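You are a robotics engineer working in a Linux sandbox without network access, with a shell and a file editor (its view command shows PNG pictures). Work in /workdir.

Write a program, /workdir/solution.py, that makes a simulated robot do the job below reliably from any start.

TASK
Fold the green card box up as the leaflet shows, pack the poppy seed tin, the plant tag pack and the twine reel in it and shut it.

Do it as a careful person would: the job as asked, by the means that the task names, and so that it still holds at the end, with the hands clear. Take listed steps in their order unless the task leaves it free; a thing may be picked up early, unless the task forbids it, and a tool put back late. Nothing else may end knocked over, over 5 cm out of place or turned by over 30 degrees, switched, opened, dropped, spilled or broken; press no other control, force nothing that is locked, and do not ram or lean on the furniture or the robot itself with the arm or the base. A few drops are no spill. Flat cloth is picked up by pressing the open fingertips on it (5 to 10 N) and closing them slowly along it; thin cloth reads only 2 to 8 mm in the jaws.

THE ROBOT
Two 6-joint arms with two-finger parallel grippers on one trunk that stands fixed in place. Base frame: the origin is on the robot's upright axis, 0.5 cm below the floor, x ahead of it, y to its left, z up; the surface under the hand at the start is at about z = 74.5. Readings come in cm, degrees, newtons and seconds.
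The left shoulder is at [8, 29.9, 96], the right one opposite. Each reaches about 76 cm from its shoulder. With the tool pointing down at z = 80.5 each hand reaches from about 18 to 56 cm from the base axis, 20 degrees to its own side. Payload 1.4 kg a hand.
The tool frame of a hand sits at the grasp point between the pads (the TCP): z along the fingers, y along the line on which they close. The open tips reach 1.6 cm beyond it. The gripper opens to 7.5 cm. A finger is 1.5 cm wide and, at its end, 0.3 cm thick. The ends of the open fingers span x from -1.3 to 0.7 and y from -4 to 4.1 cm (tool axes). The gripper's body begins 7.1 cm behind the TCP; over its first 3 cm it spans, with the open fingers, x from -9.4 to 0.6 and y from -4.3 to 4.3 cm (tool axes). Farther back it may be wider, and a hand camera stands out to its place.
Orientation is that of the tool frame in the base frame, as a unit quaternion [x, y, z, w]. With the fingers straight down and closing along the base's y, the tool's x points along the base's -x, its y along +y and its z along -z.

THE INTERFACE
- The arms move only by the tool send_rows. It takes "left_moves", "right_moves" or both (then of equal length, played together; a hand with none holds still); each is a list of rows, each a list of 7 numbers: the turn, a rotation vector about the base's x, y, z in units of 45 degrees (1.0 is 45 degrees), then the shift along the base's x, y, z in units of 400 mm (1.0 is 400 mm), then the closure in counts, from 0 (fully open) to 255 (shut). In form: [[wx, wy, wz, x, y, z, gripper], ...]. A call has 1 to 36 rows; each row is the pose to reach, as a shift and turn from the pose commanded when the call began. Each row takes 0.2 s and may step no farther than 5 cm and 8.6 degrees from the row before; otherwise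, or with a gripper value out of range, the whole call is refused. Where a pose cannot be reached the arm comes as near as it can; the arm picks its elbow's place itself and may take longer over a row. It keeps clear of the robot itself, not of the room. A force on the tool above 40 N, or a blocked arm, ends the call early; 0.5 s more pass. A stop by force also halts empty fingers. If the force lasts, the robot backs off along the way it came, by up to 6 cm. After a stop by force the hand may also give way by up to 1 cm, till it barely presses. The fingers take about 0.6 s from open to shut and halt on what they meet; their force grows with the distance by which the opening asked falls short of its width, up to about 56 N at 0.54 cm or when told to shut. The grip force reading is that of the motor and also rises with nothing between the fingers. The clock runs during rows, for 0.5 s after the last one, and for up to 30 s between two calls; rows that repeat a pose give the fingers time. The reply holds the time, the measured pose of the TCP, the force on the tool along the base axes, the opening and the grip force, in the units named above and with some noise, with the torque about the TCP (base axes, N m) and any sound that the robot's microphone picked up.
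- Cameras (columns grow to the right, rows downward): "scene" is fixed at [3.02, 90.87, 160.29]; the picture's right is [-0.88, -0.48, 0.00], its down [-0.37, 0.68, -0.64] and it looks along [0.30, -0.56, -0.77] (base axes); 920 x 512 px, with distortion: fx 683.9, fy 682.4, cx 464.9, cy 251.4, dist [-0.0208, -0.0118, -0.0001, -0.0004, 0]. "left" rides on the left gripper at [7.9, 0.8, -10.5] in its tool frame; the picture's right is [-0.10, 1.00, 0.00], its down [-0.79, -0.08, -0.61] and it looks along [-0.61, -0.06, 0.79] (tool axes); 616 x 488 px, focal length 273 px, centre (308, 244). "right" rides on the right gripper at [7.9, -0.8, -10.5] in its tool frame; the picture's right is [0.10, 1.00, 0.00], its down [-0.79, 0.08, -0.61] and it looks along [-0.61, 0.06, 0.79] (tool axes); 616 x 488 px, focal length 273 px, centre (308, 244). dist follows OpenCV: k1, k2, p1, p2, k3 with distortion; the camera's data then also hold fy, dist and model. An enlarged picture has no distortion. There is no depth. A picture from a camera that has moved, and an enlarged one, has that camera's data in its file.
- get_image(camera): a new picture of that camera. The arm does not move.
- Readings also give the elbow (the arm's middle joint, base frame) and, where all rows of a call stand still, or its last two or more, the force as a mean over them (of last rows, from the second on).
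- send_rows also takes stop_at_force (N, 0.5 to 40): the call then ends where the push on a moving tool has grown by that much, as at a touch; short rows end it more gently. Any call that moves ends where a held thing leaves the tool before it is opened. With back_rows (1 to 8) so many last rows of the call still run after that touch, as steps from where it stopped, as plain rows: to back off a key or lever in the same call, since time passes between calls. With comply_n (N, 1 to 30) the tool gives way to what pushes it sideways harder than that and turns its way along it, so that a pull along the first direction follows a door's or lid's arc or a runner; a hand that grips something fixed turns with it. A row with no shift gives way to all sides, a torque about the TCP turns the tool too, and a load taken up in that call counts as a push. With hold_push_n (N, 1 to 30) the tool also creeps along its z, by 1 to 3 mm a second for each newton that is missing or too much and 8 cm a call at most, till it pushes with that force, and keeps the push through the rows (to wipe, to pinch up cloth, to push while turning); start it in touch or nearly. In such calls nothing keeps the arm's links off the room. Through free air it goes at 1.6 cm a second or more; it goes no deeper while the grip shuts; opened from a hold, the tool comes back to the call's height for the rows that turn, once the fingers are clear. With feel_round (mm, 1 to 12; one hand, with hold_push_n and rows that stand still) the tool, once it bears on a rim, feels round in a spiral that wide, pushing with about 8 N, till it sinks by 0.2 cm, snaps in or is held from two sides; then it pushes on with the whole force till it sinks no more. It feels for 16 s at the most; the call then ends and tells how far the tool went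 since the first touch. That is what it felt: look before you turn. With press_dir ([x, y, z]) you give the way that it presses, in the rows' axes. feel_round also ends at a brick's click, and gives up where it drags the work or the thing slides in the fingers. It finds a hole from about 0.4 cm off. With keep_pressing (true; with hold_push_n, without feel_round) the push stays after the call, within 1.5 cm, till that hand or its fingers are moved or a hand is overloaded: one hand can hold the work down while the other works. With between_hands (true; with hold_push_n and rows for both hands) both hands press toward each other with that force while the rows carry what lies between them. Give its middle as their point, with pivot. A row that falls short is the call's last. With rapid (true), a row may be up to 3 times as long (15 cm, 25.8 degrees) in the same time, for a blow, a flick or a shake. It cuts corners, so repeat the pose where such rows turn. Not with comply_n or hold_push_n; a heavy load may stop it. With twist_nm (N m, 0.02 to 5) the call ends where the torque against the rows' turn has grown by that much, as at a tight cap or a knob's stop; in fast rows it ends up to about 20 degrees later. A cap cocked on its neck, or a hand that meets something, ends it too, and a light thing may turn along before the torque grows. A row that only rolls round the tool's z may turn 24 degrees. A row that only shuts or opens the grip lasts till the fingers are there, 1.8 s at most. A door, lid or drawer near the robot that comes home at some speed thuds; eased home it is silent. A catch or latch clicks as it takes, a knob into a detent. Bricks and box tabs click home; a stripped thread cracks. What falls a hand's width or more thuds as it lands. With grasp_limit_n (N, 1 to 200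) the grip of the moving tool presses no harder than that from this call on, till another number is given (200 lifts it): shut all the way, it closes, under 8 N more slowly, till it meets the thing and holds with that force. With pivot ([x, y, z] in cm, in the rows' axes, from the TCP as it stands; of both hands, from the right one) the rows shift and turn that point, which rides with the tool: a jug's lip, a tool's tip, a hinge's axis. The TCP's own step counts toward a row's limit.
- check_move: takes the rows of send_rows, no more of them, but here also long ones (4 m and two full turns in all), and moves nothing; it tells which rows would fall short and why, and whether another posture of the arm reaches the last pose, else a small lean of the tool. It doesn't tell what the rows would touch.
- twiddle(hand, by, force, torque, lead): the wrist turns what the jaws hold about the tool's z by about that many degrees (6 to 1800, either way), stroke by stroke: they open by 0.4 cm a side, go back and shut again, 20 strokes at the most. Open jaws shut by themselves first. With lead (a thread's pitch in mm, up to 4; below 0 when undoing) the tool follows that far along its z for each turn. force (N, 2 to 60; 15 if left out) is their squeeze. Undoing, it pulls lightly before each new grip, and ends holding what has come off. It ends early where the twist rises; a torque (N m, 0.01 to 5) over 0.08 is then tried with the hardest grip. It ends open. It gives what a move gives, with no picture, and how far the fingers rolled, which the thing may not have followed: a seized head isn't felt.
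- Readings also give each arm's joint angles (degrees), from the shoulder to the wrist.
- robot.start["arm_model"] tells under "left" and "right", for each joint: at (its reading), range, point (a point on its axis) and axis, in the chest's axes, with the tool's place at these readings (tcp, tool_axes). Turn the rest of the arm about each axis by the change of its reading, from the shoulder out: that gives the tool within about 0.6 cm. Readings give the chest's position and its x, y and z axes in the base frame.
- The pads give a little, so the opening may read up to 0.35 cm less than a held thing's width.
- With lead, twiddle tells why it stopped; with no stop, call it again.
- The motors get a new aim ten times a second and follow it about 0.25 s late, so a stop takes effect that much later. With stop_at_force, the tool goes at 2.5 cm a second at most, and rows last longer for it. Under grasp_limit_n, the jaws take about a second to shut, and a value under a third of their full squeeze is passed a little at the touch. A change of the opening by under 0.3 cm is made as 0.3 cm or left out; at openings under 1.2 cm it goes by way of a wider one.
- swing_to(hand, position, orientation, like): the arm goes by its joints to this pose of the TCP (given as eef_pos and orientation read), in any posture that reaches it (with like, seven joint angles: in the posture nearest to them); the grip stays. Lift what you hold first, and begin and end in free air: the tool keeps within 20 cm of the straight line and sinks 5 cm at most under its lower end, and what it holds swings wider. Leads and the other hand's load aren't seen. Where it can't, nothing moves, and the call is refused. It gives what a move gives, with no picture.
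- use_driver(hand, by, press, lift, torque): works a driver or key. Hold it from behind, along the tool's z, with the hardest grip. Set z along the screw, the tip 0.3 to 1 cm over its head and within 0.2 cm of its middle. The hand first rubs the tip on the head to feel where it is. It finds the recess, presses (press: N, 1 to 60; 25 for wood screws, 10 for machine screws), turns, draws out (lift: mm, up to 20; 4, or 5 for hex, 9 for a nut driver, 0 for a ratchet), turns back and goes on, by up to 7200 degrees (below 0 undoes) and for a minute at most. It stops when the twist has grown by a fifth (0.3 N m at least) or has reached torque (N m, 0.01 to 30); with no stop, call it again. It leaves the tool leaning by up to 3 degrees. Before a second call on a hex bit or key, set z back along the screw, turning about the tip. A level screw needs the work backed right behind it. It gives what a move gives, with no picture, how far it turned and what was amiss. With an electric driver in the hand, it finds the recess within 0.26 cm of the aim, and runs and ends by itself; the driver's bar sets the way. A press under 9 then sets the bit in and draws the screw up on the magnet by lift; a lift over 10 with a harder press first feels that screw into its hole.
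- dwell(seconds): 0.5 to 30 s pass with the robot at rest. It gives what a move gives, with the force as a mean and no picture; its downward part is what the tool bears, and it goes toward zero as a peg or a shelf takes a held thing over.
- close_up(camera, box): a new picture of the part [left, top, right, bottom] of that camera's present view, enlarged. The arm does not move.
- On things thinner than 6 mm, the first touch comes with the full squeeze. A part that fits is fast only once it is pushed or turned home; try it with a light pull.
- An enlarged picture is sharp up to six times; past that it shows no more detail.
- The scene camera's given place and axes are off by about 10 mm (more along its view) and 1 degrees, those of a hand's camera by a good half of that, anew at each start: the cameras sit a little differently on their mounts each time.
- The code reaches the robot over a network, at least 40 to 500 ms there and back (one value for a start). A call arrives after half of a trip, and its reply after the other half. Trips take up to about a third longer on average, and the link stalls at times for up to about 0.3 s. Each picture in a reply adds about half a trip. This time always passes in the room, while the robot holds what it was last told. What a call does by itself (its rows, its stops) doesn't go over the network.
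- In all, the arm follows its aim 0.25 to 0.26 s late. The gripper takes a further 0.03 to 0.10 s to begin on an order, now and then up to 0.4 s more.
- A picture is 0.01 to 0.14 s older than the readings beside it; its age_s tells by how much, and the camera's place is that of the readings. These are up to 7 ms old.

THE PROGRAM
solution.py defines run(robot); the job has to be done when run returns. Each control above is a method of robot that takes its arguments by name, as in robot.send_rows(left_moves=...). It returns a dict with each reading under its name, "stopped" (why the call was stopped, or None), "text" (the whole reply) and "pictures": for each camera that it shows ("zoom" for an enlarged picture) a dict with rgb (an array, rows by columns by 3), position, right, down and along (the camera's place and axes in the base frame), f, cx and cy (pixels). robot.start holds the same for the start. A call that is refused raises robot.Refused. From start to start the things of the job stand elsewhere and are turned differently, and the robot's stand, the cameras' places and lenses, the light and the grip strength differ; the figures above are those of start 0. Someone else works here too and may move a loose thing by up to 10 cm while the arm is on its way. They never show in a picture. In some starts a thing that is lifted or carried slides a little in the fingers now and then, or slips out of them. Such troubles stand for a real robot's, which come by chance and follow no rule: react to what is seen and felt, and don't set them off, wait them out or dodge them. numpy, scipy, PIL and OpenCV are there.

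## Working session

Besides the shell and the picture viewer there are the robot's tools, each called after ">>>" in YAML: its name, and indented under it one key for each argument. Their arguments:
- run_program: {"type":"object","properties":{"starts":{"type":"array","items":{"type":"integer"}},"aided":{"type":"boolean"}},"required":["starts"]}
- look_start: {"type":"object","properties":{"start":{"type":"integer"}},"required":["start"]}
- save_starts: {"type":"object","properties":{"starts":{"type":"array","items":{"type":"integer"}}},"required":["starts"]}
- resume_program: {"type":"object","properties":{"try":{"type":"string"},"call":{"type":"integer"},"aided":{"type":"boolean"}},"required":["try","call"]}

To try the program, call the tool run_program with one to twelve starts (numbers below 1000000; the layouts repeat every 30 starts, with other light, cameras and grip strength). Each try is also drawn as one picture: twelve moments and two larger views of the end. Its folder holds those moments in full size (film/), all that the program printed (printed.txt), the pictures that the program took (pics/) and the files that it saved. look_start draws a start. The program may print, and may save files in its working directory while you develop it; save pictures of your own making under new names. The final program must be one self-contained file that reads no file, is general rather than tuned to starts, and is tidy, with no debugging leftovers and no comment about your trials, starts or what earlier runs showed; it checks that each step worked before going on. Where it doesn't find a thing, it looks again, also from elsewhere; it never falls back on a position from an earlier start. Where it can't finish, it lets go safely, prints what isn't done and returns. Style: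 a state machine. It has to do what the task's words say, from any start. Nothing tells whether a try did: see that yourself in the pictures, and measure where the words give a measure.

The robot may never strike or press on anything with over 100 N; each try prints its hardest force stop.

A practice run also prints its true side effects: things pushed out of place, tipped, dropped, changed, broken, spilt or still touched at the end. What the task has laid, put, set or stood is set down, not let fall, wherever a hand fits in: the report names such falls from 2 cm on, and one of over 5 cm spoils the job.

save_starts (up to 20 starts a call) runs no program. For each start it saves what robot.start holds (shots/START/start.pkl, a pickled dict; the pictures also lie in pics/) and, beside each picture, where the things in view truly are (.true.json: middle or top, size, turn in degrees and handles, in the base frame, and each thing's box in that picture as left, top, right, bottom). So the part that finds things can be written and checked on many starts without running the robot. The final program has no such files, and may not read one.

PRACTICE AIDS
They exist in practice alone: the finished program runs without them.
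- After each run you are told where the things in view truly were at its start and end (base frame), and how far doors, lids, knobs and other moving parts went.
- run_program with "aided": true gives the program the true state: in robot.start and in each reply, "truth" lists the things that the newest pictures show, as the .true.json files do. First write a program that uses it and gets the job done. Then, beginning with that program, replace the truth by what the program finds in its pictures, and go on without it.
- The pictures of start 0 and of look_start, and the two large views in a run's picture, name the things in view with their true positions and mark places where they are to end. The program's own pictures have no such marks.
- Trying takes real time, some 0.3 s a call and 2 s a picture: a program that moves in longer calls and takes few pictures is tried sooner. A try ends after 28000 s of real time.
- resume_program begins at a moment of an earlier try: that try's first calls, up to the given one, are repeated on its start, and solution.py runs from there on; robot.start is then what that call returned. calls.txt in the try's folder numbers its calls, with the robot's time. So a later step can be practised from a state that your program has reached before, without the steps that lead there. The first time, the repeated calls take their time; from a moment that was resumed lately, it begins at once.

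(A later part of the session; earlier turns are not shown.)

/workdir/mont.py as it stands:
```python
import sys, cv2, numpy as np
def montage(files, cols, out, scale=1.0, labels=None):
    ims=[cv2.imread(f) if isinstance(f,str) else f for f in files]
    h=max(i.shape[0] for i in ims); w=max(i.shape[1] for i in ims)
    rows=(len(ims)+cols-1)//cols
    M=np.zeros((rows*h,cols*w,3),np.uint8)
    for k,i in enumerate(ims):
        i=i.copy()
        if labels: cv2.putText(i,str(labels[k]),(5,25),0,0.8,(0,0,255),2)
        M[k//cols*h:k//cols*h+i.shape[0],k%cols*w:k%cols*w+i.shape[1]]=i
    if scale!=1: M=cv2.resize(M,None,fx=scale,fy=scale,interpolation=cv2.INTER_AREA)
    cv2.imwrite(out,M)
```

```bash
cd /workdir; wc -l dev/*.py; cat dev/goods.py
```

```text
   123 dev/aid.py
   201 dev/arm.py
    54 dev/base.py
    28 dev/cal.py
    23 dev/cal1.py
    35 dev/cal2.py
    17 dev/cal3.py
    15 dev/cal4.py
    37 dev/clear.py
   109 dev/dry.py
    54 dev/dryall.py
    21 dev/e1.py
    44 dev/e2.py
    30 dev/fitcol.py
    22 dev/flapopt.py
    53 dev/flapsearch.py
    66 dev/flat.py
   112 dev/goods.py
    37 dev/gt.py
   285 dev/job.py
    58 dev/kin.py
    27 dev/layouts.py
    17 dev/lidclear.py
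    15 dev/main.py
    97 dev/model.py
   630 dev/ops.py
    26 dev/opt.py
     3 dev/rect.py
   229 dev/see.py
     9 dev/sub.py
    13 dev/t1.py
    13 dev/tips.py
    16 dev/top.py
    46 dev/vt.py
    14 dev/why.py
    24 dev/x1.py
    27 dev/x2.py
  2630 total
# ---------------------------------------------------------------- seeing the goods

TIN, PACK, REEL = "poppy seed tin", "plant tag pack", "twine reel"
GOODS_TOP = 2.05  # above the middle of the card that lies on the table
Thing = collections.namedtuple("Thing", "p width across")  # across: the heading of the pack's width; None for a round thing
RING = np.exp(2j * np.pi * np.arange(60) / 60)  # places in a top view are complex numbers
DISC = np.array([complex(x, y) / 12 for x in range(-12, 13) for y in range(-12, 13) if math.hypot(x, y) <= 12])


def sample(image, places):
    """The values of a top view at these places."""
    return cv2.remap(image, places.real.astype("f4"), places.imag.astype("f4"), cv2.INTER_LINEAR)


def red_discs(top):
    """Middle and radius of the round reddish patches in a top view, which has a pixel to the millimetre."""
    red, green, blue = cv2.split(top)
    discs = []
    for purity, least in ((1, 0.15), (0.3, 0.15), (0.6, 0.08), (0, 0.25)):
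        patches = ndimage.binary_fill_holes(red - green - purity * np.abs(green - blue) > least * (red + green + 40))
        depth = cv2.distanceTransform(patches.astype("u1"), cv2.DIST_L2, cv2.DIST_MASK_PRECISE)
        labels, _ = ndimage.label(depth > 1.5)
        for k, (rows, columns) in enumerate(ndimage.find_objects(labels), 1):
            patch = depth[rows, columns] * (labels[rows, columns] == k)
            _, radius, _, at = cv2.minMaxLoc(patch)
            at = complex(*at) + complex(columns.start, rows.start)
            if radius > 3.2 and (patch > 0).sum() < 5.5 * (radius - 1) ** 2 and all(abs(at - other) > r or r < radius / 2 for other, r in discs):
                discs.append((at, radius))
    return discs


def reel_round(top, at, radius):
    """The reel's flange, known by its grey hub or, upside down, by its pure red: how well it shows, its middle and its radius."""
    red, green, blue = cv2.split(cv2.GaussianBlur(top, (0, 0), 2))
    redness, spots = (red - green) / (red + green + 40), at + 0.6 * radius * DISC[:, None]
    hub = np.percentile(sample(redness, spots + 12 * RING), 15, axis=1) - sample(redness, spots + 4 * DISC).mean(1)
    if hub.max() > 0.035:
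        return 1 + hub.max(), spots[hub.argmax(), 0], radius
    return np.median(sample((red - green - np.abs(green - blue)) / (red + green + 150), spots)), at, radius


def tin_round(top, at):
    """The tin's lid round the poppy printed on it: how well it shows, its middle and its radius."""
    radius, side = (a.reshape(-1, 1) for a in np.meshgrid(np.arange(21, 28, 0.6), RING))
    middle, shade = at + 0.42 * radius * side, np.log(top[..., 1] + 20)
    rim = np.minimum(np.abs(sample(shade, middle + (radius + 1) * RING) - sample(shade, middle + (radius - 1) * RING)) / 0.15, 1).mean(1)
    face = 0.8 * DISC[np.abs(0.8 * DISC + 0.42) > 0.4]
    words = (np.abs(face.real - 0.13) < 0.14) & (np.abs(face.imag) < 0.62)
    words |= (np.abs(face.real - 0.5) < 0.11) & (np.abs(face.imag) < 0.33)
    seen = sample(cv2.GaussianBlur(shade, (0, 0), 1.2), middle + radius * side * face)
    score = 0.5 * rim - seen @ (words - words.mean()) / (len(face) * words.std() * (seen.std(1) + 0.005))
    on_white = np.percentile(sample(shade, at + 8.5 * RING[None]), 15) > max(4.5, sample(shade, at + 3 * DISC[None]).mean() + 0.3)
    return score.max() * on_white, middle[score.argmax(), 0], radius[score.argmax(), 0] + 1


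def pack_outline(top):
    """The yellowish, lettered rectangle of the pack's size: how well it shows, its middle and the heading of its width."""
    shade = np.log(cv2.resize(top, None, fx=0.5, fy=0.5, interpolation=cv2.INTER_AREA) + 20)
    size, best = shade.shape[1::-1], (0, None, None)
    for turn in range(0, 180, 5):
        turning = cv2.getRotationMatrix2D((size[0] / 2, size[1] / 2), turn, 1)
        turned, sides = cv2.warpAffine(shade, turning, size, borderValue=(3, 3, 3)), []
        slopes = [np.square(np.gradient(turned, axis=axis)).max(2) for axis in (0, 1)]
        for axis, length, half, slack in ((1, (1, 30), 8, [0.2, 0, 0, 0, 0.2]), (0, (13, 1), 19, [0.2, 0.1, 0, 0, 0, 0.1, 0.2])):
            edge = cv2.blur(np.maximum(slopes[axis] - 6 * slopes[1 - axis], 0) / (slopes[axis] + 0.05 ** 2), length)
            edge = ndimage.grey_dilation(edge, structure=-np.expand_dims(slack, 1 - axis))
            sides += [np.roll(edge, half, axis), np.roll(edge, -half, axis)]
        red, green, blue = cv2.split(turned)
        warm = cv2.blur(((red > 4.3) & (red - green > -0.1) & (red - green < 0.5)).astype("f4"), (15, 34))
        yellow = cv2.blur(green - blue, (17, 37)) - cv2.blur(green - blue, (29, 49))
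        lettering = cv2.blur(sum(slopes) / (sum(slopes) + 0.04 ** 2), (8, 26))
        score = (np.min(sides, 0) + np.mean(sides, 0) + lettering + np.clip(5 * yellow, -1, 0.7)) * warm ** 2
        _, most, _, place = cv2.minMaxLoc(score)
        if most > best[0]:
            best = most, complex(*cv2.invertAffineTransform(turning) @ [*place, 1] * 2 + 0.5), turn
    return best


def find_goods(view, middle, half=26, least=2.3):
    """The goods that a view shows within half a side of middle, which is on the level of their tops."""
    corner, steps = middle - [half, half, 0], np.arange(0, 2 * half, 0.1)
    top = view.read(view.rgb.astype("f4"), view.pixels(corner + np.stack(np.meshgrid(steps, steps, 0), -1)[:, :, 0]))
    discs, goods = red_discs(top), {}

    def place(at):
        return corner + [at.real / 10, at.imag / 10, 0]

    def best(candidates):
        return max(candidates, key=lambda candidate: candidate[0], default=(0, 0, 0))
    score, at, radius = best([reel_round(top, at, radius) for at, radius in discs if 15 < radius < 29])
    SCORES[:] = [score]
    if score > 0.17:
        goods[REEL] = Thing(place(at), np.clip(radius / 5, 4.1, 4.8), None)
    score, at, radius = best([tin_round(top, at) for at, radius in discs if radius < 9])
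    SCORES.append(score)
    if score > 0.6:
        goods[TIN] = Thing(place(at), radius / 5, None)
    score, at, turn = pack_outline(top)
    SCORES.append(score)
    if score > least:
        goods[PACK] = Thing(place(at), 3.5, turn)
    return goods
SCORES = []


def footprint(thing):
    """Points all over a thing's top."""
    grid = np.mgrid[-4:4.1:0.25, -4:4.1:0.25, 0:1].reshape(3, -1).T
    out = np.linalg.norm(grid, axis=1) if thing.across is None else np.abs(grid[:, 0])
    return thing.p + grid[out <= thing.width / 2 + 0.1] @ rot(Z, thing.across or 0).T
```

```bash
cd /workdir; grep -n "def " dev/ops.py; sed -n '/def spot/,/def slide_lid/p' dev/ops.py | head -170
```

```text
9:def sided(name, side):
13:def touch(box, panel, spot, T, gap=0.0, finger=0):
25:    def __init__(s, bot):
31:    def other(s, arm):
34:    def lid_turn(s):
38:    def leaning(s, arm, extra):
42:    def T(s, arm, yaw, lean=0.0, toward=0.0, extra=0.0):
46:    def within_reach(s, arm, make, most=35):
54:    def above(s, p, height):
58:    def over(s, arm, p, R):
65:    def travel(s, arm, way):
69:    def post(s, arm, place, facing, lean):
71:        def make(extra):
80:    def aim(s, arm, target, facing=125, lean=22, distance=42):
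85:    def aside(s, arm):
89:    def park(s, arm, beyond=0.0):
93:    def look(s, arm):
108:    def see(s, views, pose, shapes):
115:    def hold(s, arm, u, v, posture, force, brace=(0, 0), gap=0.0, alone=True):
125:    def let_go(s, arm):
131:    def drag(s, arms, place, turn):
151:    def prise(s, arm, panel, crease, spot, inward, posture, gap, push, lift, angle):
155:        def make(extra):
161:            def way(th, along, z, force, n):
179:    def sweep(s, arm, panel, spot, states, posture, force, gap=0.0):
183:        def make(extra):
193:    def follow(s, arm, ways, most=5.0, chunk=3, free=(1, 1, 1)):
210:    def prise_side(s, arm):
216:    def fold_side(s, arm):
238:    def fold_front_ear(s, arm):
241:        def spot(th):
244:        def posture(th):
248:    def fold_back_ear(s, arm):
252:    def fold_ear(s, arm, panel, ways, back_to, rest):
262:    def carried(s, panel, spot, T, boxes, **more):
267:    def pinch(s, arm, way, gap, via=()):
277:    def unpinch(s, arm, gap, out=Z):
281:    def tilt_front(s, arm):
296:    def roll_front(s, arm):
301:        def make(extra):
348:    def lock_front(s, arm):
361:    def tilt_back(s, arm):
363:        def ways(angles, places, press):
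380:    def slide(s, arm, place, turn, slack=1.0):
395:    def fold_flap(s, arm, panel, spot, facing, last, lean, swivel, shift=0.0, sink=0.0):
400:        def make(extra):
403:            def way(th, t=0.0, sunk=0.0, z=0.0):
418:    def spot(s, name, places):
433:    def leeway(s, thing):
438:    def free_place(s, name, slot):
451:    def grips(s, name, there):
456:        def best(arm, thing, lean):
474:    def pick_up(s, arm, name, take):
498:    def put_down(s, arm, name, put):
517:    def release(s):
535:    def on_lid(s, arm, back, lid, inset=3.5, lean=0.0, gap=7.5, tuck=None):
550:    def lid_contact(s, arm):
556:    def hold_front_wall(s, arm):
566:    def bring_lid_over(s, arm):
571:        def way(back, lid, extra):
584:    def rather(s, box):
589:    def tuck_in(s, arm):
603:    def leave_front_wall(s, arm):
609:    def free_flap(s, arm):
620:    def press_lid(s, arm):
        def spot(th):
            return -11.0, arm.side * np.interp(th, [0, 70], [10.5, 11.5])

        def posture(th):
            return np.interp(th, [0, 45], [180, 222]), np.interp(th, [30, 75, 105], [12, 20, 10]), np.interp(th, [0, 70], [90, 155])
        s.fold_ear(arm, panel, s.sweep(arm, panel, spot, np.linspace(-15, 115, 14), posture, 0.7, 3.0), 7, 72)

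    def fold_back_ear(s, arm):
        panel = sided("bear", arm.side)
        s.fold_ear(arm, panel, s.sweep(arm, panel, (10.0, arm.side * 12.0), np.linspace(-20, 152, 18), (180, 6, 90), 0.7), 8, 86)

    def fold_ear(s, arm, panel, ways, back_to, rest):
        """Push an ear in, keep it there while its crease sets, and let it come back."""
        arm.move(*s.travel(arm, dict(ways[0], force=NO_FORCE)))
        s.follow(arm, ways[1:] + ways[-1:] * 2, 1, 3)
        s.note("ear", arm)
        s.bot.wait(3.0)
        arm.move(*[dict(w, force=NO_FORCE) for w in ways[back_to:][::-1]])
        s.box = s.box.but({panel: rest})
        s.look(arm)

    def carried(s, panel, spot, T, boxes, **more):
        """Waypoints of a hand that has pinched a panel at spot, as the box goes through these states."""
        grip = s.box.frame(panel)[0].T @ T
        return [dict(p=box.on(panel, *spot), R=box.frame(panel)[0] @ grip, box=box, **more) for box in boxes]

    def pinch(s, arm, way, gap, via=()):
        """Come in from above, or along the fingers by way of other postures, and shut them on the card."""
        first, *more = [dict(p=w["p"] - 4.2 * w["R"][:, 2], R=w["R"], gap=gap) for w in via] or [dict(p=way["p"] + 4 * Z, R=way["R"], gap=gap)]
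        s.let_go(arm)
        s.park(s.other(arm))
        arm.move(*s.travel(arm, first), *more, dict(p=[way, *via][-1]["p"], n=4), dict(p=way["p"], gap=0, n=5), rest=2)
        s.note("pinch", arm)
        if not 0.08 < arm.opening() < 0.7:
            raise Trouble("the fingers have not got hold of the card")

    def unpinch(s, arm, gap, out=Z):
        """Open the fingers and draw them off the card."""
        arm.move(dict(force=NO_FORCE), dict(gap=gap, n=4), dict(p=arm.target()[0] + 4 * out, n=3))

    def tilt_front(s, arm):
        """Break the front crease by tipping the box over it while the front wall stays on the table."""
        panel = sided("side", arm.side)
        T = rot(s.box.R[:, 0], arm.side * (s.box.angles[panel] - 90)) @ s.T(arm, 180, 18, 0)
        flat = s.box.but({"front": 0})
        ways = s.carried(panel, (-4.2, 11.2 * arm.side), T, [flat.but({"front": th}, "front") for th in np.linspace(0, 52, 12)], force=-4 * Z)
        s.pinch(arm, ways[0], 2.5)
        arm.move(*ways)
        s.note("tilt", arm)
        s.bot.wait(3.0)
        arm.move(*ways[::-1])
        s.unpinch(arm, 2.5)
        s.box = s.box.but({"front": 23})
        s.look(arm)

    def roll_front(s, arm):
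        """Stand the front wall up, bend its top over the ears and stroke the inner wall down."""
        sd = arm.side
        spot = (-15.3, 5.3 * sd)

        def make(extra):
            T, ways = s.T(arm, 90, 33, 90, extra), []
            finger = np.sign(T[:, 1] @ s.box.R[:, 0])
            for turn in np.arange(20, 271, 10.0):
                bend = max(np.interp(turn, [20, 50], [0, 10]), turn - 90)
                top = min(0.85 * bend, 90)
                box = s.box.but({"front": turn - bend, "top": top, "inner": bend - top})
                pad = touch(box, "inner", spot, T, 0, finger)
                reach = (s.box.R.T @ (pad - s.box.p))[0] + 6.81
                gap = 0.0 if turn < 90 else float(np.clip(reach + np.interp(turn, [180, 220], [1.0, 0]), 0, 7.5))
                normal = box.frame("inner")[0][:, 2]
                force = normal * np.interp(turn, [90, 120], [2, 4])
                if turn > 180:
                    force = -np.interp(turn, [190, 230, 270], [4.5, 5, 6]) * Z + s.box.R[:, 0] * 2
                ways.append(dict(p=s.above(pad - T[:, 1] * finger * gap / 2, 1.3 if turn < 90 else 0.3), R=T, gap=gap, force=force, n=1 + (turn > 180), axes=box.frame("inner")[0]))
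            return ways
        ways = s.within_reach(arm, make)
        if s.box.angles["top"] > 30:
            # A wall that has sprung back keeps its bends: the near finger stands it up, then the far one steps on the inner wall.
            behind = [dict(ways[0], p=s.box.at(u + 3.75, spot[1], z), gap=7.5, force=NO_FORCE) for u, z in ((-12, 3.2), (-8, 3.4), (-6.8, 3.6), (-6.9, 4.4))]
            rising, bending, sinking = behind[:2], behind[2:], [dict(ways[18], force=NO_FORCE, n=5)] + ways[18:23]
        else:
            rising, bending, sinking = ways[:8], ways[8:17], ways[17:23]
        arm.move(*s.travel(arm, dict(rising[0], p=rising[0]["p"] - s.box.R[:, 0], force=NO_FORCE)), grasp_limit_n=14)
        s.follow(arm, rising, 4, 3)
        s.holder.move(dict(p=s.holder.target()[0] + s.box.R[:, 1] * sd * 1.1, gap=4.5, n=6), rest=3, grasp_limit_n=5)
        s.note("clamp", s.holder)
        s.follow(arm, bending, 4, 3)
        s.holder.move(dict(p=s.holder.target()[0] + s.box.R[:, 1] * -sd * 0.5, gap=6.4, n=3), rest=1, grasp_limit_n=200)
        arm.move(*sinking, rest=1)
        s.note("roll", arm)
        arm.move(dict(force=-9 * Z, n=2), rest=1)
        s.note("low", arm)
        arm.move(dict(p=s.box.at(-6.3, spot[1], 0.6), force=-3 * Z, gap=0, n=6), rest=5, grasp_limit_n=200)
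        s.note("squeeze", arm)
        s.box = s.box.but({"front": 90, "top": 80, "inner": 100, "side+": 89, "side-": 89, "fear+": 89, "fear-": 89})
        for squeeze in (8, 10):
            arm.move(dict(gap=0), rest=3, grasp_limit_n=squeeze)
            arm.move(dict(p=s.box.at(-6.3, spot[1], 0.3), force=-16 * Z, n=4), rest=2)
            s.note("stroke", arm)
            arm.move(dict(p=s.box.at(-6.3, spot[1], 0.9), force=-2 * Z, n=3))
            if s.bot.clicks >= 2:
                break
            arm.move(dict(gap=1.4, force=NO_FORCE, n=3), dict(p=s.box.at(-6.3, spot[1], 1.5), n=3), dict(gap=0, n=3))
        s.hold(s.holder, 3.5, 5.5, (173, 20, 90), 12, alone=False)
        arm.move(dict(gap=3.0, force=NO_FORCE, n=4), grasp_limit_n=200)

    def lock_front(s, arm):
        """Press on the front wall's top till the tabs click into their slots."""
        T = s.T(arm, 90, 38, 160)
        p = s.box.at(-5.85, 3.0 * arm.side, 4.9) - T @ [-0.4, -0.75 * np.sign(T[:, 1] @ s.box.R[:, 0]), -2.6]
        arm.move(dict(p=s.above(arm.target()[0], 7)), dict(p=s.above(p, 7), R=T, gap=0), dict(p=p + 1.5 * Z), dict(p=p, n=2))
        for force in (8, 16, 24):
            if force < 20 or s.bot.clicks < 2:
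                arm.move(dict(force=s.box.R @ [-0.2 * force, 0, -force], n=2), rest=1)
                s.note("press", arm)
        s.bot.wait(3.0)
        arm.move(dict(force=NO_FORCE, n=2), dict(p=p + 2 * Z, n=2))
        s.box = s.box.but({"top": 88, "inner": 92})

    def tilt_back(s, arm):
        """Stand the box on its back wall; half way up it is drawn near, where the wrist can lean farthest."""
        def ways(angles, places, press):
            steps = np.linspace(0, 1, 2 + int(abs(angles[1] - angles[0]) / 4 + abs(places[1] - places[0])))
            boxes = [flat.but({"back": np.interp(t, (0, 1), angles)}, "back").moved(X * (np.interp(t, (0, 1), places) - x) + Z * 0.4 * (not press)) for t in steps]
            return s.carried(sided("side", arm.side), (2.5, 12.2 * arm.side), s.T(arm, 180, 51, 180), boxes, force=-press * Z)
        x, flat = s.box.p[0], s.box.but({"back": 0})
        start, stand = ways((0, 52), (x, x), 3), [w for w in ways((32, 89), (28.5, 28.5), 4) if arm.margin(w["p"], w["R"]) > 4]
        s.pinch(arm, start[0], 2.5)
        arm.move(*start, *ways((52, 28), (x, x), 0), *ways((28, 32), (x, 28.5), 0))
        arm.move(*stand, rest=1)
        s.bot.wait(6.0)
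        s.note("tilt", arm)
        arm.move(*stand[:3:-1], *ways((45, 45), (28.5, 36), 0), *ways((45, 0), (36, 36), 0))
        s.note("down", arm)
        s.box = s.box.moved(X * (36 - x)).but({"back": 33, "lid": 0.5})
        s.unpinch(arm, 2.5)
        s.look(arm)

    def slide(s, arm, place, turn, slack=1.0):
        """Take the box by its right side and slide it to a place and heading."""
        start, shift = azimuth(s.box.R[:, 0]), np.r_[place - s.box.p[:2], 0]
        if np.linalg.norm(shift) < slack and abs(turn - start) < 3.5 * slack:
            return
        steps = np.linspace(0, 1, 2 + int(max(abs(turn - start) / 5, np.linalg.norm(shift))))
        boxes = [s.box.moved(shift * t, (turn - start) * t) for t in steps]
        u, lean = (-2, 20) if s.lid_turn() > 60 else (0, 0)  # keep clear of an upright lid
        ways = s.within_reach(arm, lambda extra: s.carried("side-", (u, -12.2), s.T(arm, 180, lean, 180, extra), boxes))
        s.pinch(arm, ways[0], 2.5)
        arm.move(*ways, rest=1)
        s.box = boxes[-1]
        s.unpinch(arm, 2.5)
        s.look(arm)

    def fold_flap(s, arm, panel, spot, facing, last, lean, swivel, shift=0.0, sink=0.0):
        """Pinch a flap of the raised lid and turn it far over, while the box bears on the table and swivels along."""
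        out, back, rest = np.cross(Z, [*PANELS[panel][2], 0]), s.box.angles["back"], 0.635 * (last - 11)
        first = max(30, s.box.angles[panel])

        def make(extra):
            grip = rot(Z, lean + math.copysign(extra, lean)) @ np.array([np.cross(out, facing * Z), facing * Z, -out]).T

            def way(th, t=0.0, sunk=0.0, z=0.0):
                box = s.box.moved(shift * t, swivel * t).but({"back": back - sunk}).but({"back": back, panel: th}, "back")
                return dict(p=box.on(panel, *spot, z), R=box.frame(panel)[0] @ grip, box=box)
            return ([way(th, z=-1.0) for th in np.linspace(90, first, 4)] + [way(first + (last - first) * t, t, sink * t) for t in np.linspace(0, 1, 26)]
                    + [way(last + (rest - last) * t, 1, sink * (1 - t)) for t in np.linspace(0, 1, 12)])
        ways = s.within_reach(arm, make, 17)
        s.pinch(arm, ways[4], 7.0, ways[:4])
        arm.move(*[dict(w, force=-Z) for w in ways[4:30]])
```

```bash
cd /workdir; cat last.py; ls runs/100_start115/pics | grep png | tail -50 | tr '\n' ' '
```

```text
import sys,glob
from mont import *
d=sys.argv[1] if '/' in sys.argv[1] else sorted(glob.glob('runs/'+sys.argv[1]+'*'))[-1]
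f=sorted(glob.glob(d+'/pics/*.png'))
sel=eval('f['+sys.argv[2]+']') if ':' in sys.argv[2] else [f[int(i)] for i in sys.argv[2].split(',')]
montage(sel,int(sys.argv[3]) if len(sys.argv)>3 else 3,'m.png',float(sys.argv[4]) if len(sys.argv)>4 else 1,[x.split('/')[-1][:-4] for x in sel])
584_left.png 597_left.png 598_right.png 604_right.png 609_left.png 630_left.png 631_right.png 635_left.png 640_right.png 641_right.png 646_left.png 651_left.png 667_left.png 668_right.png 673_right.png 676_right.png 682_left.png 687_left.png 703_left.png 704_right.png 709_right.png 712_right.png 717_left.png 723_left.png 739_left.png 740_right.png 745_right.png 748_right.png 753_left.png 758_left.png 775_left.png 776_right.png 781_right.png 784_right.png 789_left.png 794_left.png 810_left.png 811_right.png 816_right.png 819_right.png 825_left.png 830_left.png 846_left.png 847_right.png 852_right.png 855_right.png 860_left.png 865_left.png 882_left.png 883_right.png 
```

```bash
cd /workdir; sed -n 417,534p dev/ops.py; sed -n '/def pack(/,/def shut_lid/p' dev/job.py
```

```text
    def spot(s, name, places):
        """Look for one of the goods at these places, from several sides; whatever else shows is noted too."""
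        for facing, lean, least in ((112, 20, 2.3), (140, 8, 2.3), (95, 30, 2.0)):
            for place in places:
                arm = s.left if place[1] > s.box.p[1] - 9 else s.right
                s.aside(s.other(arm))
                with contextlib.suppress(OutOfReach):
                    s.aim(arm, place, facing, lean, 38)
                found = find_goods(arm.view(), np.r_[place[:2], s.box.p[2] + GOODS_TOP], 22, least)
                s.goodnote(found)
                s.goods.update(found)
                if name in found:
                    return found[name]
        raise Trouble(f"the {name} is not to be seen")

    def leeway(s, thing):
        """How far a thing keeps within the room that the shut lid's wings and flap leave in the box."""
        u, v, _ = ((footprint(thing) - s.box.p) @ s.box.R).T
        return min(u.min() + 5.3, 6.7 - u.max(), 8.9 - np.abs(v).max())

    def free_place(s, name, slot):
        """The thing as it would lie at the free place of the box that is nearest to its slot."""
        thing = s.goods[name]
        others = cKDTree(np.vstack([[0, 0, 0], *(footprint(s.goods[other]) for other in s.goods if other != name)]))
        options = []
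        for turn in (None,) if thing.across is None else (0, 90):
            for du, dv in np.mgrid[-7:7.1:0.7, -11.2:11.3:0.7].reshape(2, -1).T:
                there = Thing(s.box.at(slot[0] + du, slot[1] + dv, GOODS_TOP), thing.width, None if turn is None else azimuth(s.box.R[:, 0]) + turn)
                if s.leeway(there) > 1:
                    room = min(others.query(footprint(there))[0].min(), 0.9)
                    options.append((room - 0.1 * math.hypot(du, dv) - 0.004 * (turn or 0), there))
        return max(options, key=lambda option: option[0])[1]

    def grips(s, name, there):
        """The arm, and its waypoints at the thing and at its place in the box, that keep the hand clearest of all else."""
        obstacles = [footprint(s.goods[other]) - down * Z for other in s.goods if other != name for down in (0, 0.8, 1.6)]
        obstacles = cKDTree(np.vstack(obstacles + [s.box.surface(panel) for panel in NAMES[1:]]))

        def best(arm, thing, lean):
            home, gap = homeward(arm.name, thing.p), min(7.5, thing.width + (1.3 if s.leeway(thing) > -2 else 2.8))
            hand, options = np.vstack([(FINGER[::4] + [0, gap / 2, 0]) * [1, f, 1] for f in (1, -1)] + [HAND_HULL]), [(-9, None)]
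            for yaw in home + np.arange(-60, 61, 15) if thing.across is None else (thing.across + 90, thing.across - 90):
                T = tool(yaw, lean, yaw)
                p = thing.p - (GOODS_TOP - 0.6) * Z + T[:, 2] * [1, 1, 0]
                if min(arm.margin(p + way, T) for way in (0, CARRY * Z, -7 * T[:, 2])) > 4:
                    x, _, z = (p + HAND_HULL @ T.T).min(0)
                    room = min(obstacles.query(p + hand @ T.T)[0].min(), x - 16, z - s.box.p[2] - 2, 1.5)
                    options.append((room + 0.3 * heading(yaw) @ heading(110 * arm.side), dict(p=p, R=T, gap=gap)))
            return max(options, key=lambda option: option[0])
        plans = [(arm, lean, best(arm, s.goods[name], lean), best(arm, there, lean)) for arm in (s.right, s.left) for lean in range(0, 46, 5)]
        arm, _, take, put = max(plans, key=lambda plan: min(plan[2][0] - 0.4, plan[3][0]) + 0.2 * (plan[2][0] + plan[3][0]) - 0.01 * plan[1] + 0.1 * min(0, 5 + plan[0].side * s.goods[name].p[1]))
        if min(take[0], put[0]) < 0:
            raise Trouble(f"no hand can get at the {name}")
        s.gripnote(arm, _, take, put)
        return arm, take[1], put[1]

    def pick_up(s, arm, name, take):
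        """Look once more from close by, then grip the thing."""
        thing, hover = s.goods[name], dict(take, p=take["p"] - 7 * take["R"][:, 2], gap=7.5)
        s.park(s.other(arm), thing.p[1])
        arm.move(*s.travel(arm, hover), rest=1)
        now = find_goods(arm.view(), thing.p, 7, 1.3).get(name)
        s.goodnote({name: now} if now else {})
        if now is None or np.linalg.norm(now.p - thing.p) > 2:
            raise Trouble(f"the {name} is no longer where it was")
        _, closing, along = take["R"].T
        take = dict(take, p=take["p"] + (now.p - thing.p + closing * ((now.p - thing.p) @ closing)) / 2)
        arm.move(dict(take, p=take["p"] - 2.7 * along, n=3), rest=1)
        take["p"] = take["p"] + 0.7 * (arm.target()[0] - arm.tip()[0])
        # The fingers close in above the tray's rim and stay off its floor, so that they don't drag it along.
        arm.move(dict(p=take["p"] - along, n=3), dict(gap=thing.width + 1.2, n=4), dict(p=take["p"], n=3), rest=1)
        s.note("land", arm)
        if arm.tip()[0][2] - take["p"][2] > 1.1:
            raise Trouble(f"a finger has come down on the {name}")
        arm.move(dict(gap=0, n=3), rest=4, grasp_limit_n=12)
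        s.note("grip", arm)
        if abs(arm.opening() - thing.width) > 1:
            raise Trouble(f"the fingers have not got hold of the {name}")
        s.carrying = arm, dict(p=take["p"], R=take["R"])

    def put_down(s, arm, name, put):
        """Carry what the hand holds low round the raised lid and over the wall, and set it down."""
        p, width = arm.target()[0], arm.opening()
        u, v, _ = s.box.R.T @ (p - s.box.p)
        arm.move(dict(p=p + 3 * Z, n=4), dict(p=s.box.at(min(u, 2), np.clip(v, -17, 17), CARRY + 0.3), n=3), step=1.5)
        if arm.opening() > width - 1:
            arm.move(dict(p=put["p"] + CARRY * Z, R=put["R"]), dict(p=put["p"] + 2.9 * Z, n=3), rest=1, step=1.5)
            place = put["p"] + (arm.target()[0] - arm.tip()[0]) * [0.7, 0.7, 0]
        if arm.opening() < width - 1:
            s.carrying = None
            raise Trouble(f"the {name} has slipped from the fingers")
        arm.move(dict(p=place + 0.7 * Z, n=2), dict(p=place - 0.3 * Z, force=-Z, n=4), rest=1)
        s.note("put", arm)
        if arm.tip()[0][2] - place[2] > 1.3 and arm.opening() > width - 1:
            raise Trouble(f"the {name} does not come down to the floor of the box")
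        s.carrying = None
        arm.move(dict(gap=width + 0.9, force=NO_FORCE, n=3), rest=2)
        arm.move(dict(p=place + CARRY * Z, n=4), grasp_limit_n=200)

    def release(s):
        """Put back what is being carried, take the load off both hands, open them a little and draw them out."""
        s.bot.wait(0.5)
        for arm in s.bot.arms:
            if arm.stopped:
                arm.cmd = (*arm.measured(), arm.cmd[2])
            arm.settle()
            arm.restart()
        if s.carrying:
            (arm, take), s.carrying = s.carrying, None
            arm.move(dict(p=s.above(arm.tip()[0], CARRY)), dict(take, p=take["p"] + CARRY * Z), dict(take, n=6), rest=1)
        s.holder = None
        for arm in s.bot.arms:
            p, T = arm.tip()
            out = next((p + way for way in (2 * Z - 2 * T[:, 2], -2 * T[:, 2]) if p[2] < s.box.p[2] + 16 and arm.margin(p + way, T) > 2), p)
            arm.move(dict(gap=min(7.5, arm.opening() + 1.2), n=4), dict(p=out, n=6), grasp_limit_n=12)
            arm.move(dict(), grasp_limit_n=200)
```

```bash
cd /workdir; python3 last.py 100_start115 -47:-35 4 0.7
```

```text
(no output)
```

View /workdir/m.png

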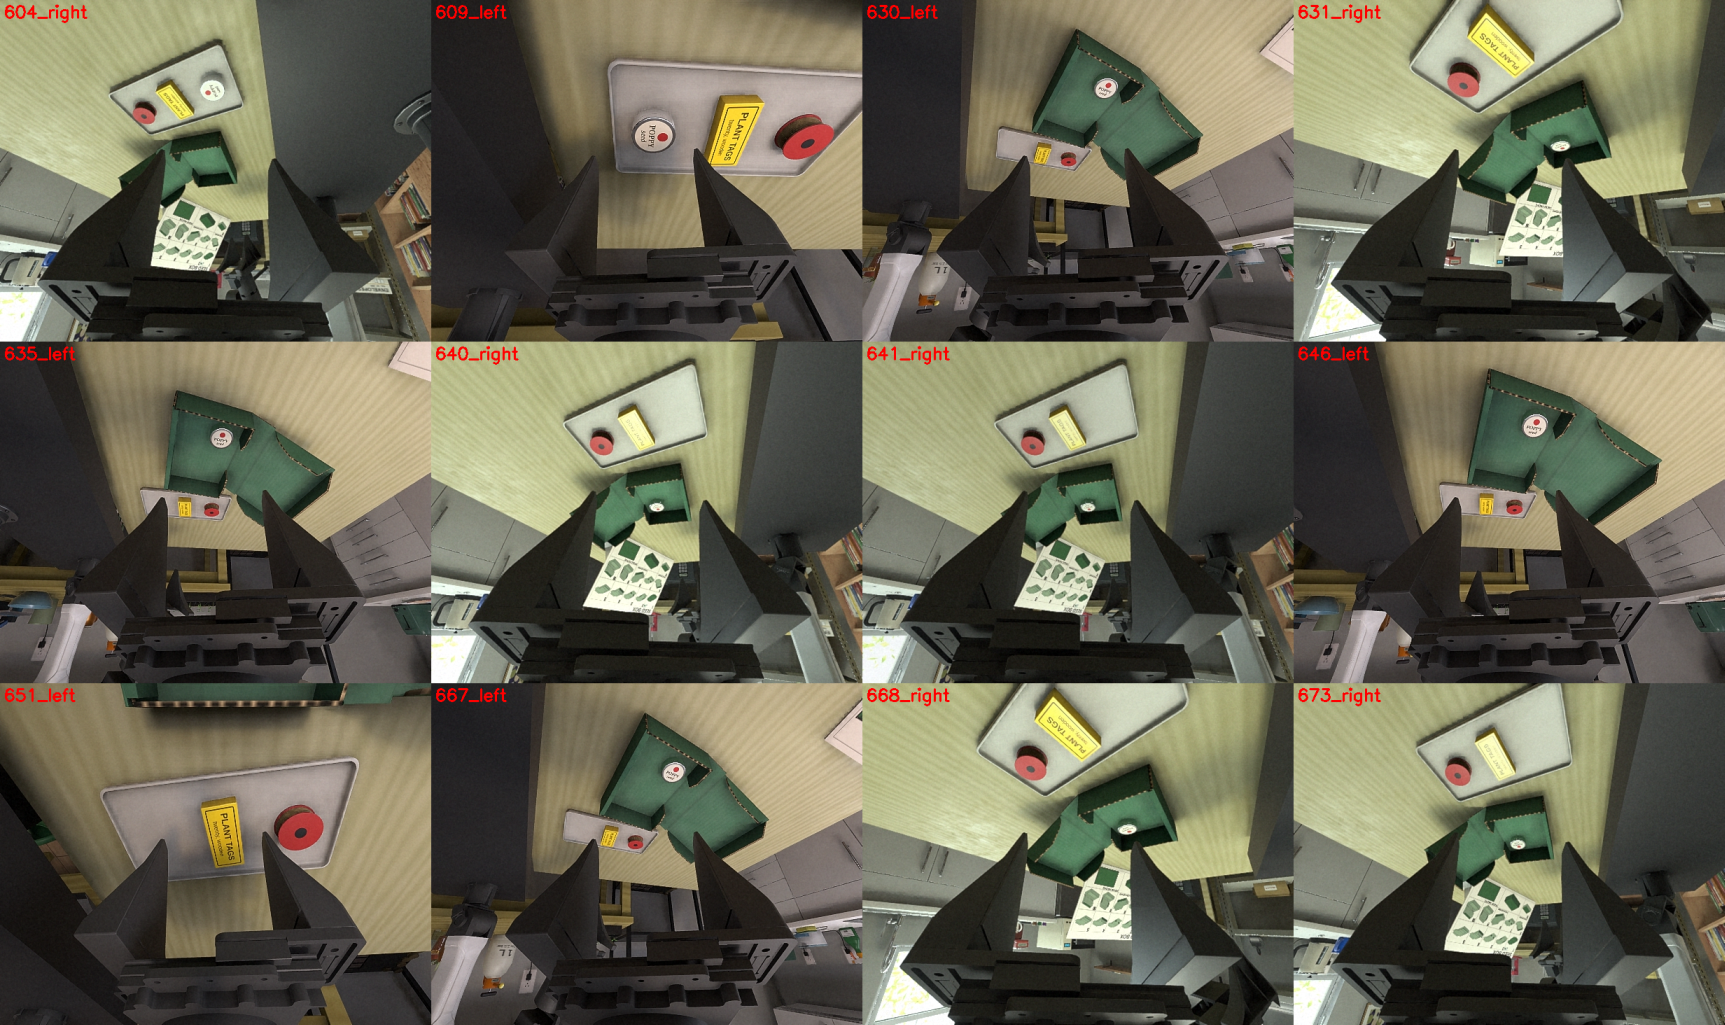

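```bash
cd /workdir; cat dev/gt.py; sed -n '/^class View/,/^def /p' dev/see.py | head -60; sed -n '/def pack/,/def shut_lid/p' dev/job.py
```

```text
"""gt.py [globs]: offline test of find_goods"""
import sys; G=sys.argv[1:]; __name__='x'
exec(open('dev/vt.py').read()); exec(open(os.environ.get('GOODS','dev/goods.py')).read()); exec(open('dev/arm.py').read()); __name__='__main__'
import json
C=[]
for d in sorted(sum([glob.glob('runs/'+g+'*') for g in G],[])):
    if not os.path.exists(d+'/log.pkl'): continue
    P=pics_of(d); T={}; k=-1; sv=sorted([pickle.loads(v) for v in pickle.load(open(d+'/saves.pkl','rb')).values()],key=lambda s:s['n'])
    used={int(l.split()[0]) for l in open(d+'/notes.txt') if ' GOODS ' in l}
    for n,name,tag,r,pics,A in pickle.load(open(d+'/log.pkl','rb')):
        if name!='get_image': continue
        k+=1; h=list(pics)[0]; st=[s for s in sv if s['n']<n][-1]
        T.update({t['name']:t for t in r.get('truth') or [] if t['name'] in(TIN,PACK,REEL)})
        if n not in used or not T: continue
        a=Arm.__new__(Arm); a.name=h; R,p=a.camera(A[h]['q'],A[h]['off'],A[h]['mount']); sh=st['extra'].get('shift',(0,np.zeros(3)))[1]
        C.append((P[k],pics[h]['f'],R,p,{n:(np.array(t['centre'])+sh,t['yaw'],min(t['size'][:2])) for n,t in T.items()},st['box']['p'][2],st['extra']['calibrated']))
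if 'shots' in G:
    for f in glob.glob('shots/*/pics/000_right.png'):
        T={t['name']:(np.array(t['centre']),t['yaw'],min(t['size'][:2])) for t in json.load(open(f[:-3]+'true.json'))['things'] if t['name'] in(TIN,PACK,REEL)}
        v=View(pickle.load(open(f.split('pics')[0]+'start.pkl','rb'))['pictures']['right'])
        if T: C.append((f,v.f,v.R,v.p,T,np.mean([t[0][2] for t in T.values()])-1.2,False))
def go(c):
    f,foc,R,p,T,z,cal=c; v=View(dict(rgb=cv2.imread(f)[...,::-1],f=foc,cx=308,cy=244),R,p); t0=time.process_time()
    d=R@[0,-.4,1]; g=find_goods(v,p+d*(z+GOODS_TOP-p[2])/d[2],22); s=''; bad=set()
    for n in (TIN,PACK,REEL):
        px=v.pixels(T[n][0]+Z) if n in T else None; free=n in T and 30<px[1]<185 and 100<px[0]<516
        if n in g and n in T:
            e=(g[n].p-T[n][0])[:2]
            if np.linalg.norm(e)>(.8 if cal else 4.5): bad.add('off '+n[-4:]); s+=' %s %s'%(n[-4:],e.round(1))
            elif n!=PACK and abs(g[n].width-T[n][2])>.6: bad.add('size '+n[-4:]); s+=' %s w %.1f'%(n[-4:],g[n].width-T[n][2])
        elif n in g: s+=' FALSE '+n; bad.add('false '+n[-4:])
        elif free: s+=' MISS '+n[-4:]; bad.add('miss '+n[-4:])
    return bad,'%s %s %s %s'%(f[5:-4].replace('start','').replace('/pics',''),'cal'*int(cal),np.round(SCORES,2),s),time.process_time()-t0
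with mp.Pool(2) as p: R=p.map(go,C)
for b,s,t in R:
    if b and not os.environ.get('Q') or os.environ.get('ALL'): print(s)
print(len(R),dict(collections.Counter(k for r in R for k in r[0])),np.mean([r[2] for r in R]),max(r[2] for r in R))
class View:
    """A picture with its camera's axes R (right, down, along) and place p."""

    def __init__(s, pic, R=None, p=None):
        s.rgb, s.f, s.centre = pic["rgb"], pic["f"], np.array([pic["cx"], pic["cy"]]) - 0.5
        s.R = np.array([pic["right"], pic["down"], pic["along"]], float).T if R is None else R
        s.p = np.array(pic["position"], float) if p is None else p
        if "dist" in pic:
            lens, plain = (np.array([[s.f, 0, s.centre[0]], [0, fy, s.centre[1]], [0, 0, 1]]) for fy in (pic["fy"], s.f))
            s.rgb = cv2.undistort(np.ascontiguousarray(s.rgb), lens, np.array(pic["dist"], float), None, plain)
        red, green, _ = cv2.split(cv2.GaussianBlur(s.rgb.astype("f4"), (0, 0), 0.8))
        card = (green - red > 0.07 * (green + red + 20)) & (green > 50)
        if card.sum() > 2000:  # take out the camera's colour cast
            red = red * np.median((0.68 * green[card] - 3.2) / (red[card] + 1e-3))
        s.excess, s.light = green - red, green + red + 20

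    def pixels(s, points):
        d = (points - s.p) @ s.R
        return d[..., :2] / np.maximum(d[..., 2:], 0.1) * s.f + s.centre

    def read(s, image, pixels):
        """The values of an image at these pixels."""
        xy = np.clip(pixels, -9, 9999).astype("f4")
        return cv2.remap(image, xy[..., 0], xy[..., 1], cv2.INTER_LINEAR)

    def shows(s, pixels, border=4):
        return ((pixels > border) & (pixels < np.array(s.rgb.shape[1::-1]) - 1 - border)).all(-1)

    def nudged(s, change):
        """The same picture from a camera turned about a point 14 cm ahead (degrees) and shifted."""
        view = copy.copy(s)
        view.R = rotv(np.radians(change[:3])) @ s.R
        view.p = s.p + 14 * (s.R[:, 2] - view.R[:, 2]) + change[3:]
        return view


def outline_samples():
    def packed(s, name):
        """Whether one of the goods is seen to lie in the box; if not, it is put there."""
        s.shapes = []
        s.slide(s.left, (35, max(10, s.tray_y + 19.5)), 0, 3)
        known = [s.goods[name].p] if name in s.goods else []
        if s.leeway(s.spot(name, known + [s.tray, s.box.p, s.box.at(0, -13), s.box.at(-10, 0)])) > 0:
            return True
        there = s.free_place(name, SLOTS[name])
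        arm, take, put = s.grips(name, there)
        s.pick_up(arm, name, take)
        s.put_down(arm, name, put)
        s.goods[name] = there
        s.aside(s.right)
        s.look(s.left)
        return False

    def pack_tin(s):
        return s.pack_tags if s.packed(TIN) else s.pack_tin

    def pack_tags(s):
        return s.pack_reel if s.packed(PACK) else s.pack_tags

    def pack_reel(s):
        return s.check_goods if s.packed(REEL) else s.pack_reel

    def check_goods(s):
        """The latest look into the box must show nothing pushed into the lid's way."""
        return s.shut_lid if all(s.leeway(thing) > 0 for thing in s.goods.values()) else s.pack_tin

    # shutting

    def shut_lid(s):
```

```bash
cd /workdir; cat dev/arm.py | sed -n 1,201p; cat dev/cal.py
```

```text
# ---------------------------------------------------------------- driving the arms

TIP = np.array([0.15, 0.0, 1.55])  # between the fingers' ends, in the tool's frame; all ways are planned for this point
TIP_MARKS = np.array([[0.68, -3.85, 1.52], [0.68, 3.85, 1.52]])  # the corners of the open fingers that the camera sees
LAG = np.array([0.2, 1.2, 0.8, 0.7, 0.65, 0.85])  # degrees by which friction holds each joint back
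SAG = np.array([0, 0, 0.4, -0.1, 0, 0])
STIFF = np.array([73.0, 73, 73, 9.1, 9.1, 9.1])  # N m per radian
CAM_R = {hand: rot(Z, 90 + 5.585 * side) @ rot(X, -37.75) for hand, side in SIDE.items()}  # the hand camera in the tool's frame
CAM_P = {hand: np.array([7.9, 0.785 * side, -10.39]) for hand, side in SIDE.items()}


def finger_surface():
    """Points on the finger whose pad faces -y, from the middle of the pad's end."""
    pts = []
    for depth in np.arange(0, 7.01, 0.2):
        back = np.interp(depth, [0, 2, 4, 6, 7], [-0.4, -1.6, -3.0, -6.0, -9.4])
        thick = np.interp(depth, [0, 2.5, 6.5], [0.28, 0.7, 2.5])
        for x in np.linspace(back, 0.6, 3 + int(2 * (0.6 - back))):
            pts += [(x - TIP[0], 0, -depth), (x - TIP[0], thick, -depth)]
    return np.array(pts)


FINGER = finger_surface()
HAND_HULL = np.vstack([np.mgrid[-9.4:0.7:1.25, -4.3:4.4:1.07, -7.1:-7].reshape(3, -1).T,  # the gripper's body and its camera
                       np.mgrid[6.4:10.9:1.1, -2.2:2.3:1.1, -13.6:-9.1:1.1].reshape(3, -1).T]) - TIP


class Trouble(Exception):
    """A step cannot go on as planned."""


class OutOfReach(Trouble):
    """A planned move is beyond the arm; nothing has moved."""


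class Arm:
    """One arm: where its fingertips truly are, and the commands that take them along a way with a given push."""

    def __init__(s, bot, name):
        s.bot, s.name, s.side = bot, name, SIDE[name]
        s.off, s.mount = np.zeros(6), np.zeros(6)  # errors of the joint readings and of the camera's mount
        s.cmd, s.stopped = (*s.measured(), 255 * max(0, 1 - s.opening() / 7.5)), False
        s.restart()

    def opening(s):
        return s.bot.last[s.name + "_opening"]

    def measured(s):
        """The tool's pose as the robot reads it."""
        r = s.bot.last
        return np.array(r[s.name + "_eef_pos"], float), Rot.from_quat(r[s.name + "_orientation"]).as_matrix()

    def restart(s):
        """Plan on from where the arm has got to."""
        s.aim, s.gap, s.way, s.force = s.q(), 7.5 * (1 - s.cmd[2] / 255), np.zeros(6), np.zeros(3)

    def settle(s):
        """After a stop the pose that the robot counts rows from is known only roughly; a swing to it makes it exact again."""
        if s.stopped:
            pose = dict(position=s.cmd[0].tolist(), orientation=Rot.from_matrix(s.cmd[1]).as_quat().tolist())
            with contextlib.suppress(Trouble):
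                s.bot.last = s.bot.call("swing_to", hand=s.name, like=[*map(float, s.bot.last[s.name + "_joint angles"])], **pose)
                s.stopped = bool(s.bot.last["stopped"])

    def q(s):
        """The joint readings."""
        return joints_of(s.bot.last, s.name)

    def tip(s, q=None):
        """The fingertips' true place and the tool's axes, now or at other joint readings."""
        p, T = fk(s.name, (s.q() if q is None else q) + s.off)
        return p + T @ TIP, T

    def target(s):
        """The same at the end of the way last sent."""
        return s.tip(s.aim)

    def camera(s, q=None, off=None, mount=None):
        """The hand camera's true axes and place."""
        off = s.off if off is None else off
        m = s.mount if mount is None else mount
        p, T = fk(s.name, (s.q() if q is None else q) + off)
        return T @ rotv(np.radians(m[:3])) @ CAM_R[s.name], p + T @ (CAM_P[s.name] + m[3:])

    def view(s):
        return View(s.bot.picture(s.name), *s.camera())

    def margin(s, p, T):
        """How far within the joints' limits a pose of the fingertips lies, in degrees."""
        q, m = ik(s.name, p - T @ TIP, T)
        return m if q is None else min(m, np.min(q - s.off - LOW), np.min(HIGH - q + s.off))

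    def solve(s, p, T):
        """The joint readings at which the fingertips have this pose."""
        if s.margin(p, T) < -2:
            raise OutOfReach(f"the {s.name} hand cannot reach {np.round(p)}")
        return ik(s.name, p - T @ TIP, T)[0] - s.off

    def plan(s, ways, step=2.5, turn=5.5):
        """Rows (joints, gap, force) through waypoints with p, R, gap, force; 'swing' goes by the joints."""
        q, gap, force, rows = s.aim, s.gap, s.force, []
        for w in ways:
            p, R = s.tip(q)
            p1, R1, gap1, force1 = w.get("p", p), w.get("R", R), w.get("gap", gap), np.array(w.get("force", force), float)
            rv, q1 = logr(R1 @ R.T), s.solve(p1, R1)
            n = max(w.get("n", 1), np.linalg.norm(p1 - p) / step, math.degrees(np.linalg.norm(rv)) / turn)
            if w.get("swing"):
                n = max(n / 1.3, np.abs(q1 - q).max() / 7, 1)
            n = math.ceil(n - 1e-6)
            for t in np.arange(1, n + 1) / n:
                qt = q + (q1 - q) * t if w.get("swing") else s.solve(p + (p1 - p) * t, rotv(rv * t) @ R)
                rows.append((qt, gap + (gap1 - gap) * t, force + (force1 - force) * t))
                s.bot.planned(s, rows[-1], w)
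            q, gap, force = q1, gap1, force1
        return rows

    def command(s, q, gap, force):
        """The pose to ask for so that the soft joints come to q and push with that force."""
        s.way = np.clip(s.way + (q - s.aim) / 0.15, -1, 1)
        s.aim, s.gap, s.force = q, gap, force
        p, T, points, axes = fk(s.name, q, True)
        torque = (axes * np.cross(p + T @ TIP - points, force)).sum(1) / 100
        asked = q - SAG + LAG * s.way + np.degrees(torque / STIFF)
        return (*fk(s.name, np.clip(asked, LOW + 0.5, HIGH - 0.5)), 255 * (1 - gap / 7.5))

    def shortfall(s, along, free):
        """The push that is missing to bring the fingertips to their target."""
        p, T, points, axes = fk(s.name, s.aim, True)
        J = np.cross(axes, p + T @ TIP - points)
        J, error = J @ along * free, (s.target()[0] - s.tip()[0]) @ along * free
        return np.linalg.solve((J.T / STIFF) @ J / 100 + 0.02 * np.eye(3), error)

    def move(s, *ways, step=2.5, turn=5.5, **options):
        s.bot.play({s: s.plan(ways, step, turn)}, **options)


class Bot:
    """The link to the robot."""

    def __init__(s, robot):
        s.robot, s.last, s.clicks = robot, robot.start, 0
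        s.arms = s.left, s.right = Arm(s, "left"), Arm(s, "right")

    def planned(s, arm, row, way):
        pass

    def call(s, name, **args):
        try:
            reply = getattr(s.robot, name)(**args)
        except s.robot.Refused as refusal:
            raise Trouble(f"{name} was refused: {refusal}") from refusal
        s.clicks += reply.get("text", "").count("click")
        return reply

    def rows(s, steps):
        """The arguments of send_rows for steps that give each moving arm a place, axes and closure."""
        return {arm.name + "_moves": [[*map(float, logr(R @ arm.cmd[1].T) * 4 / math.pi), *map(float, (p - arm.cmd[0]) / 40), float(np.clip(grip, 0, 255))]
                                      for p, R, grip in (step[arm] for step in steps)] for arm in steps[0]}

    def cleared(s, steps):
        """The steps, bent outward where an arm would come too near the robot itself."""
        for _ in range(6):
            text = s.call("check_move", **s.rows(steps))["text"]
            short = {arm: [int(n) for rows in re.findall(arm.name + r" hand would fall short: row ([\d, ]*\d)", text) for n in rows.split(",")] for arm in steps[0]}
            if not any(short.values()):
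                return steps
            for arm, rows in short.items():
                for i, step in enumerate(steps, 1):
                    share = max([0] + [1 - abs(i - row) / 5 for row in rows])
                    step[arm] = (step[arm][0] + 0.6 * share * heading(35 * arm.side), *step[arm][1:])
        raise Trouble("the way is not free: " + text)

    def play(s, plans, rest=0, **options):
        """Send planned rows. Card that springs from between the fingers ends a call; the rest is then sent anew."""
        goals = [{arm: arm.command(*rows[min(i, len(rows) - 1)]) for arm, rows in plans.items()} for i in range(max(map(len, plans.values())) + rest)]
        while goals:
            steps, last = [], {arm: arm.cmd for arm in goals[0]}
            for goal in goals:
                change = {arm: (goal[arm][0] - p, logr(goal[arm][1] @ R.T), goal[arm][2] - grip) for arm, (p, R, grip) in last.items()}
                n = math.ceil(max(max(1, np.linalg.norm(dp) / 4.3, math.degrees(np.linalg.norm(dr)) / 8.2) for dp, dr, _ in change.values()) - 1e-6)
                for t in np.arange(1, n + 1) / n:
                    steps.append({arm: (last[arm][0] + dp * t, rotv(dr * t) @ last[arm][1], last[arm][2] + dg * t) for arm, (dp, dr, dg) in change.items()})
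                last = goal
            part, goals = s.cleared(steps[:36]), steps[36:]
            s.last = s.call("send_rows", **s.rows(part), **options)
            for arm, cmd in part[-1].items():
                arm.cmd = cmd
            if s.last["stopped"]:
                row = re.search(r"row (\d+).*left the tool", s.last["stopped"])
                if row:
                    goals, options = [{arm: step.get(arm, arm.cmd) for arm in s.arms} for step in steps[min(int(row[1]), len(steps) - 1):]], {}
                for arm in s.arms:
                    arm.cmd, arm.stopped = (*arm.measured(), arm.cmd[2]), True
                if not row:
                    raise Trouble(s.last["stopped"])

    def wait(s, seconds):
        s.last = s.call("dwell", seconds=seconds)

    def picture(s, camera):
        return s.call("get_image", camera=camera)["pictures"][camera]
# ---------------------------------------------------------------- calibrating the arms on the flat blank

CALIBRATION_POSES = [((2, 7, 9), (180, 40, 90)), ((-3, 2, 8), (130, 15, 150)), ((4, -2, 9), (215, 12, 215)), ((0, 12, 8), (180, 0, 90))]


def calibrate(sightings, box):
    """Set the arms' joint offsets and camera mounts from sightings of the flat blank; returns the blank and the misfit.

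    A sighting holds the joint angles, the view as fitted to the blank, and the point it fixes best, in the camera's axes."""
    tips = {arm: finger_tips([view for _, view, _ in seen]) for arm, seen in sightings.items()}

    def misfit(x):
        turn, out = rot(Z, x[24]), []
        for arm, y in zip(sightings, (x[:12], x[12:24])):
            out += [y[:6] / 1.2, y[6:9] / 0.5, y[9:] / 0.6]
            for q, view, ahead in sightings[arm]:
                R, p = arm.camera(q, y[:6], y[6:])
                apart = x[25:] + turn @ (view.p + view.R @ ahead - box.p) - p - R @ ahead
                out += [np.degrees(logr(turn @ view.R @ R.T)) / 0.3, apart / (0.1 + 0.004 * np.linalg.norm(ahead))]
            d = (TIP_MARKS - CAM_P[arm.name] - y[9:]) @ (rotv(np.radians(y[6:9])) @ CAM_R[arm.name])
            out.append((d[:, :2] / d[:, 2:] * view.f + view.centre + 0.5 - tips[arm]).ravel() / 0.5)
        return np.concatenate(out)
    fit = least_squares(misfit, np.r_[np.zeros(25), box.p], loss="soft_l1", f_scale=2.5)
    for arm, y in zip(sightings, (fit.x[:12], fit.x[12:24])):
        arm.off, arm.mount = y[:6], y[6:]
    return box.moved(fit.x[25:] - box.p, fit.x[24]), np.mean(fit.fun ** 2)
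```

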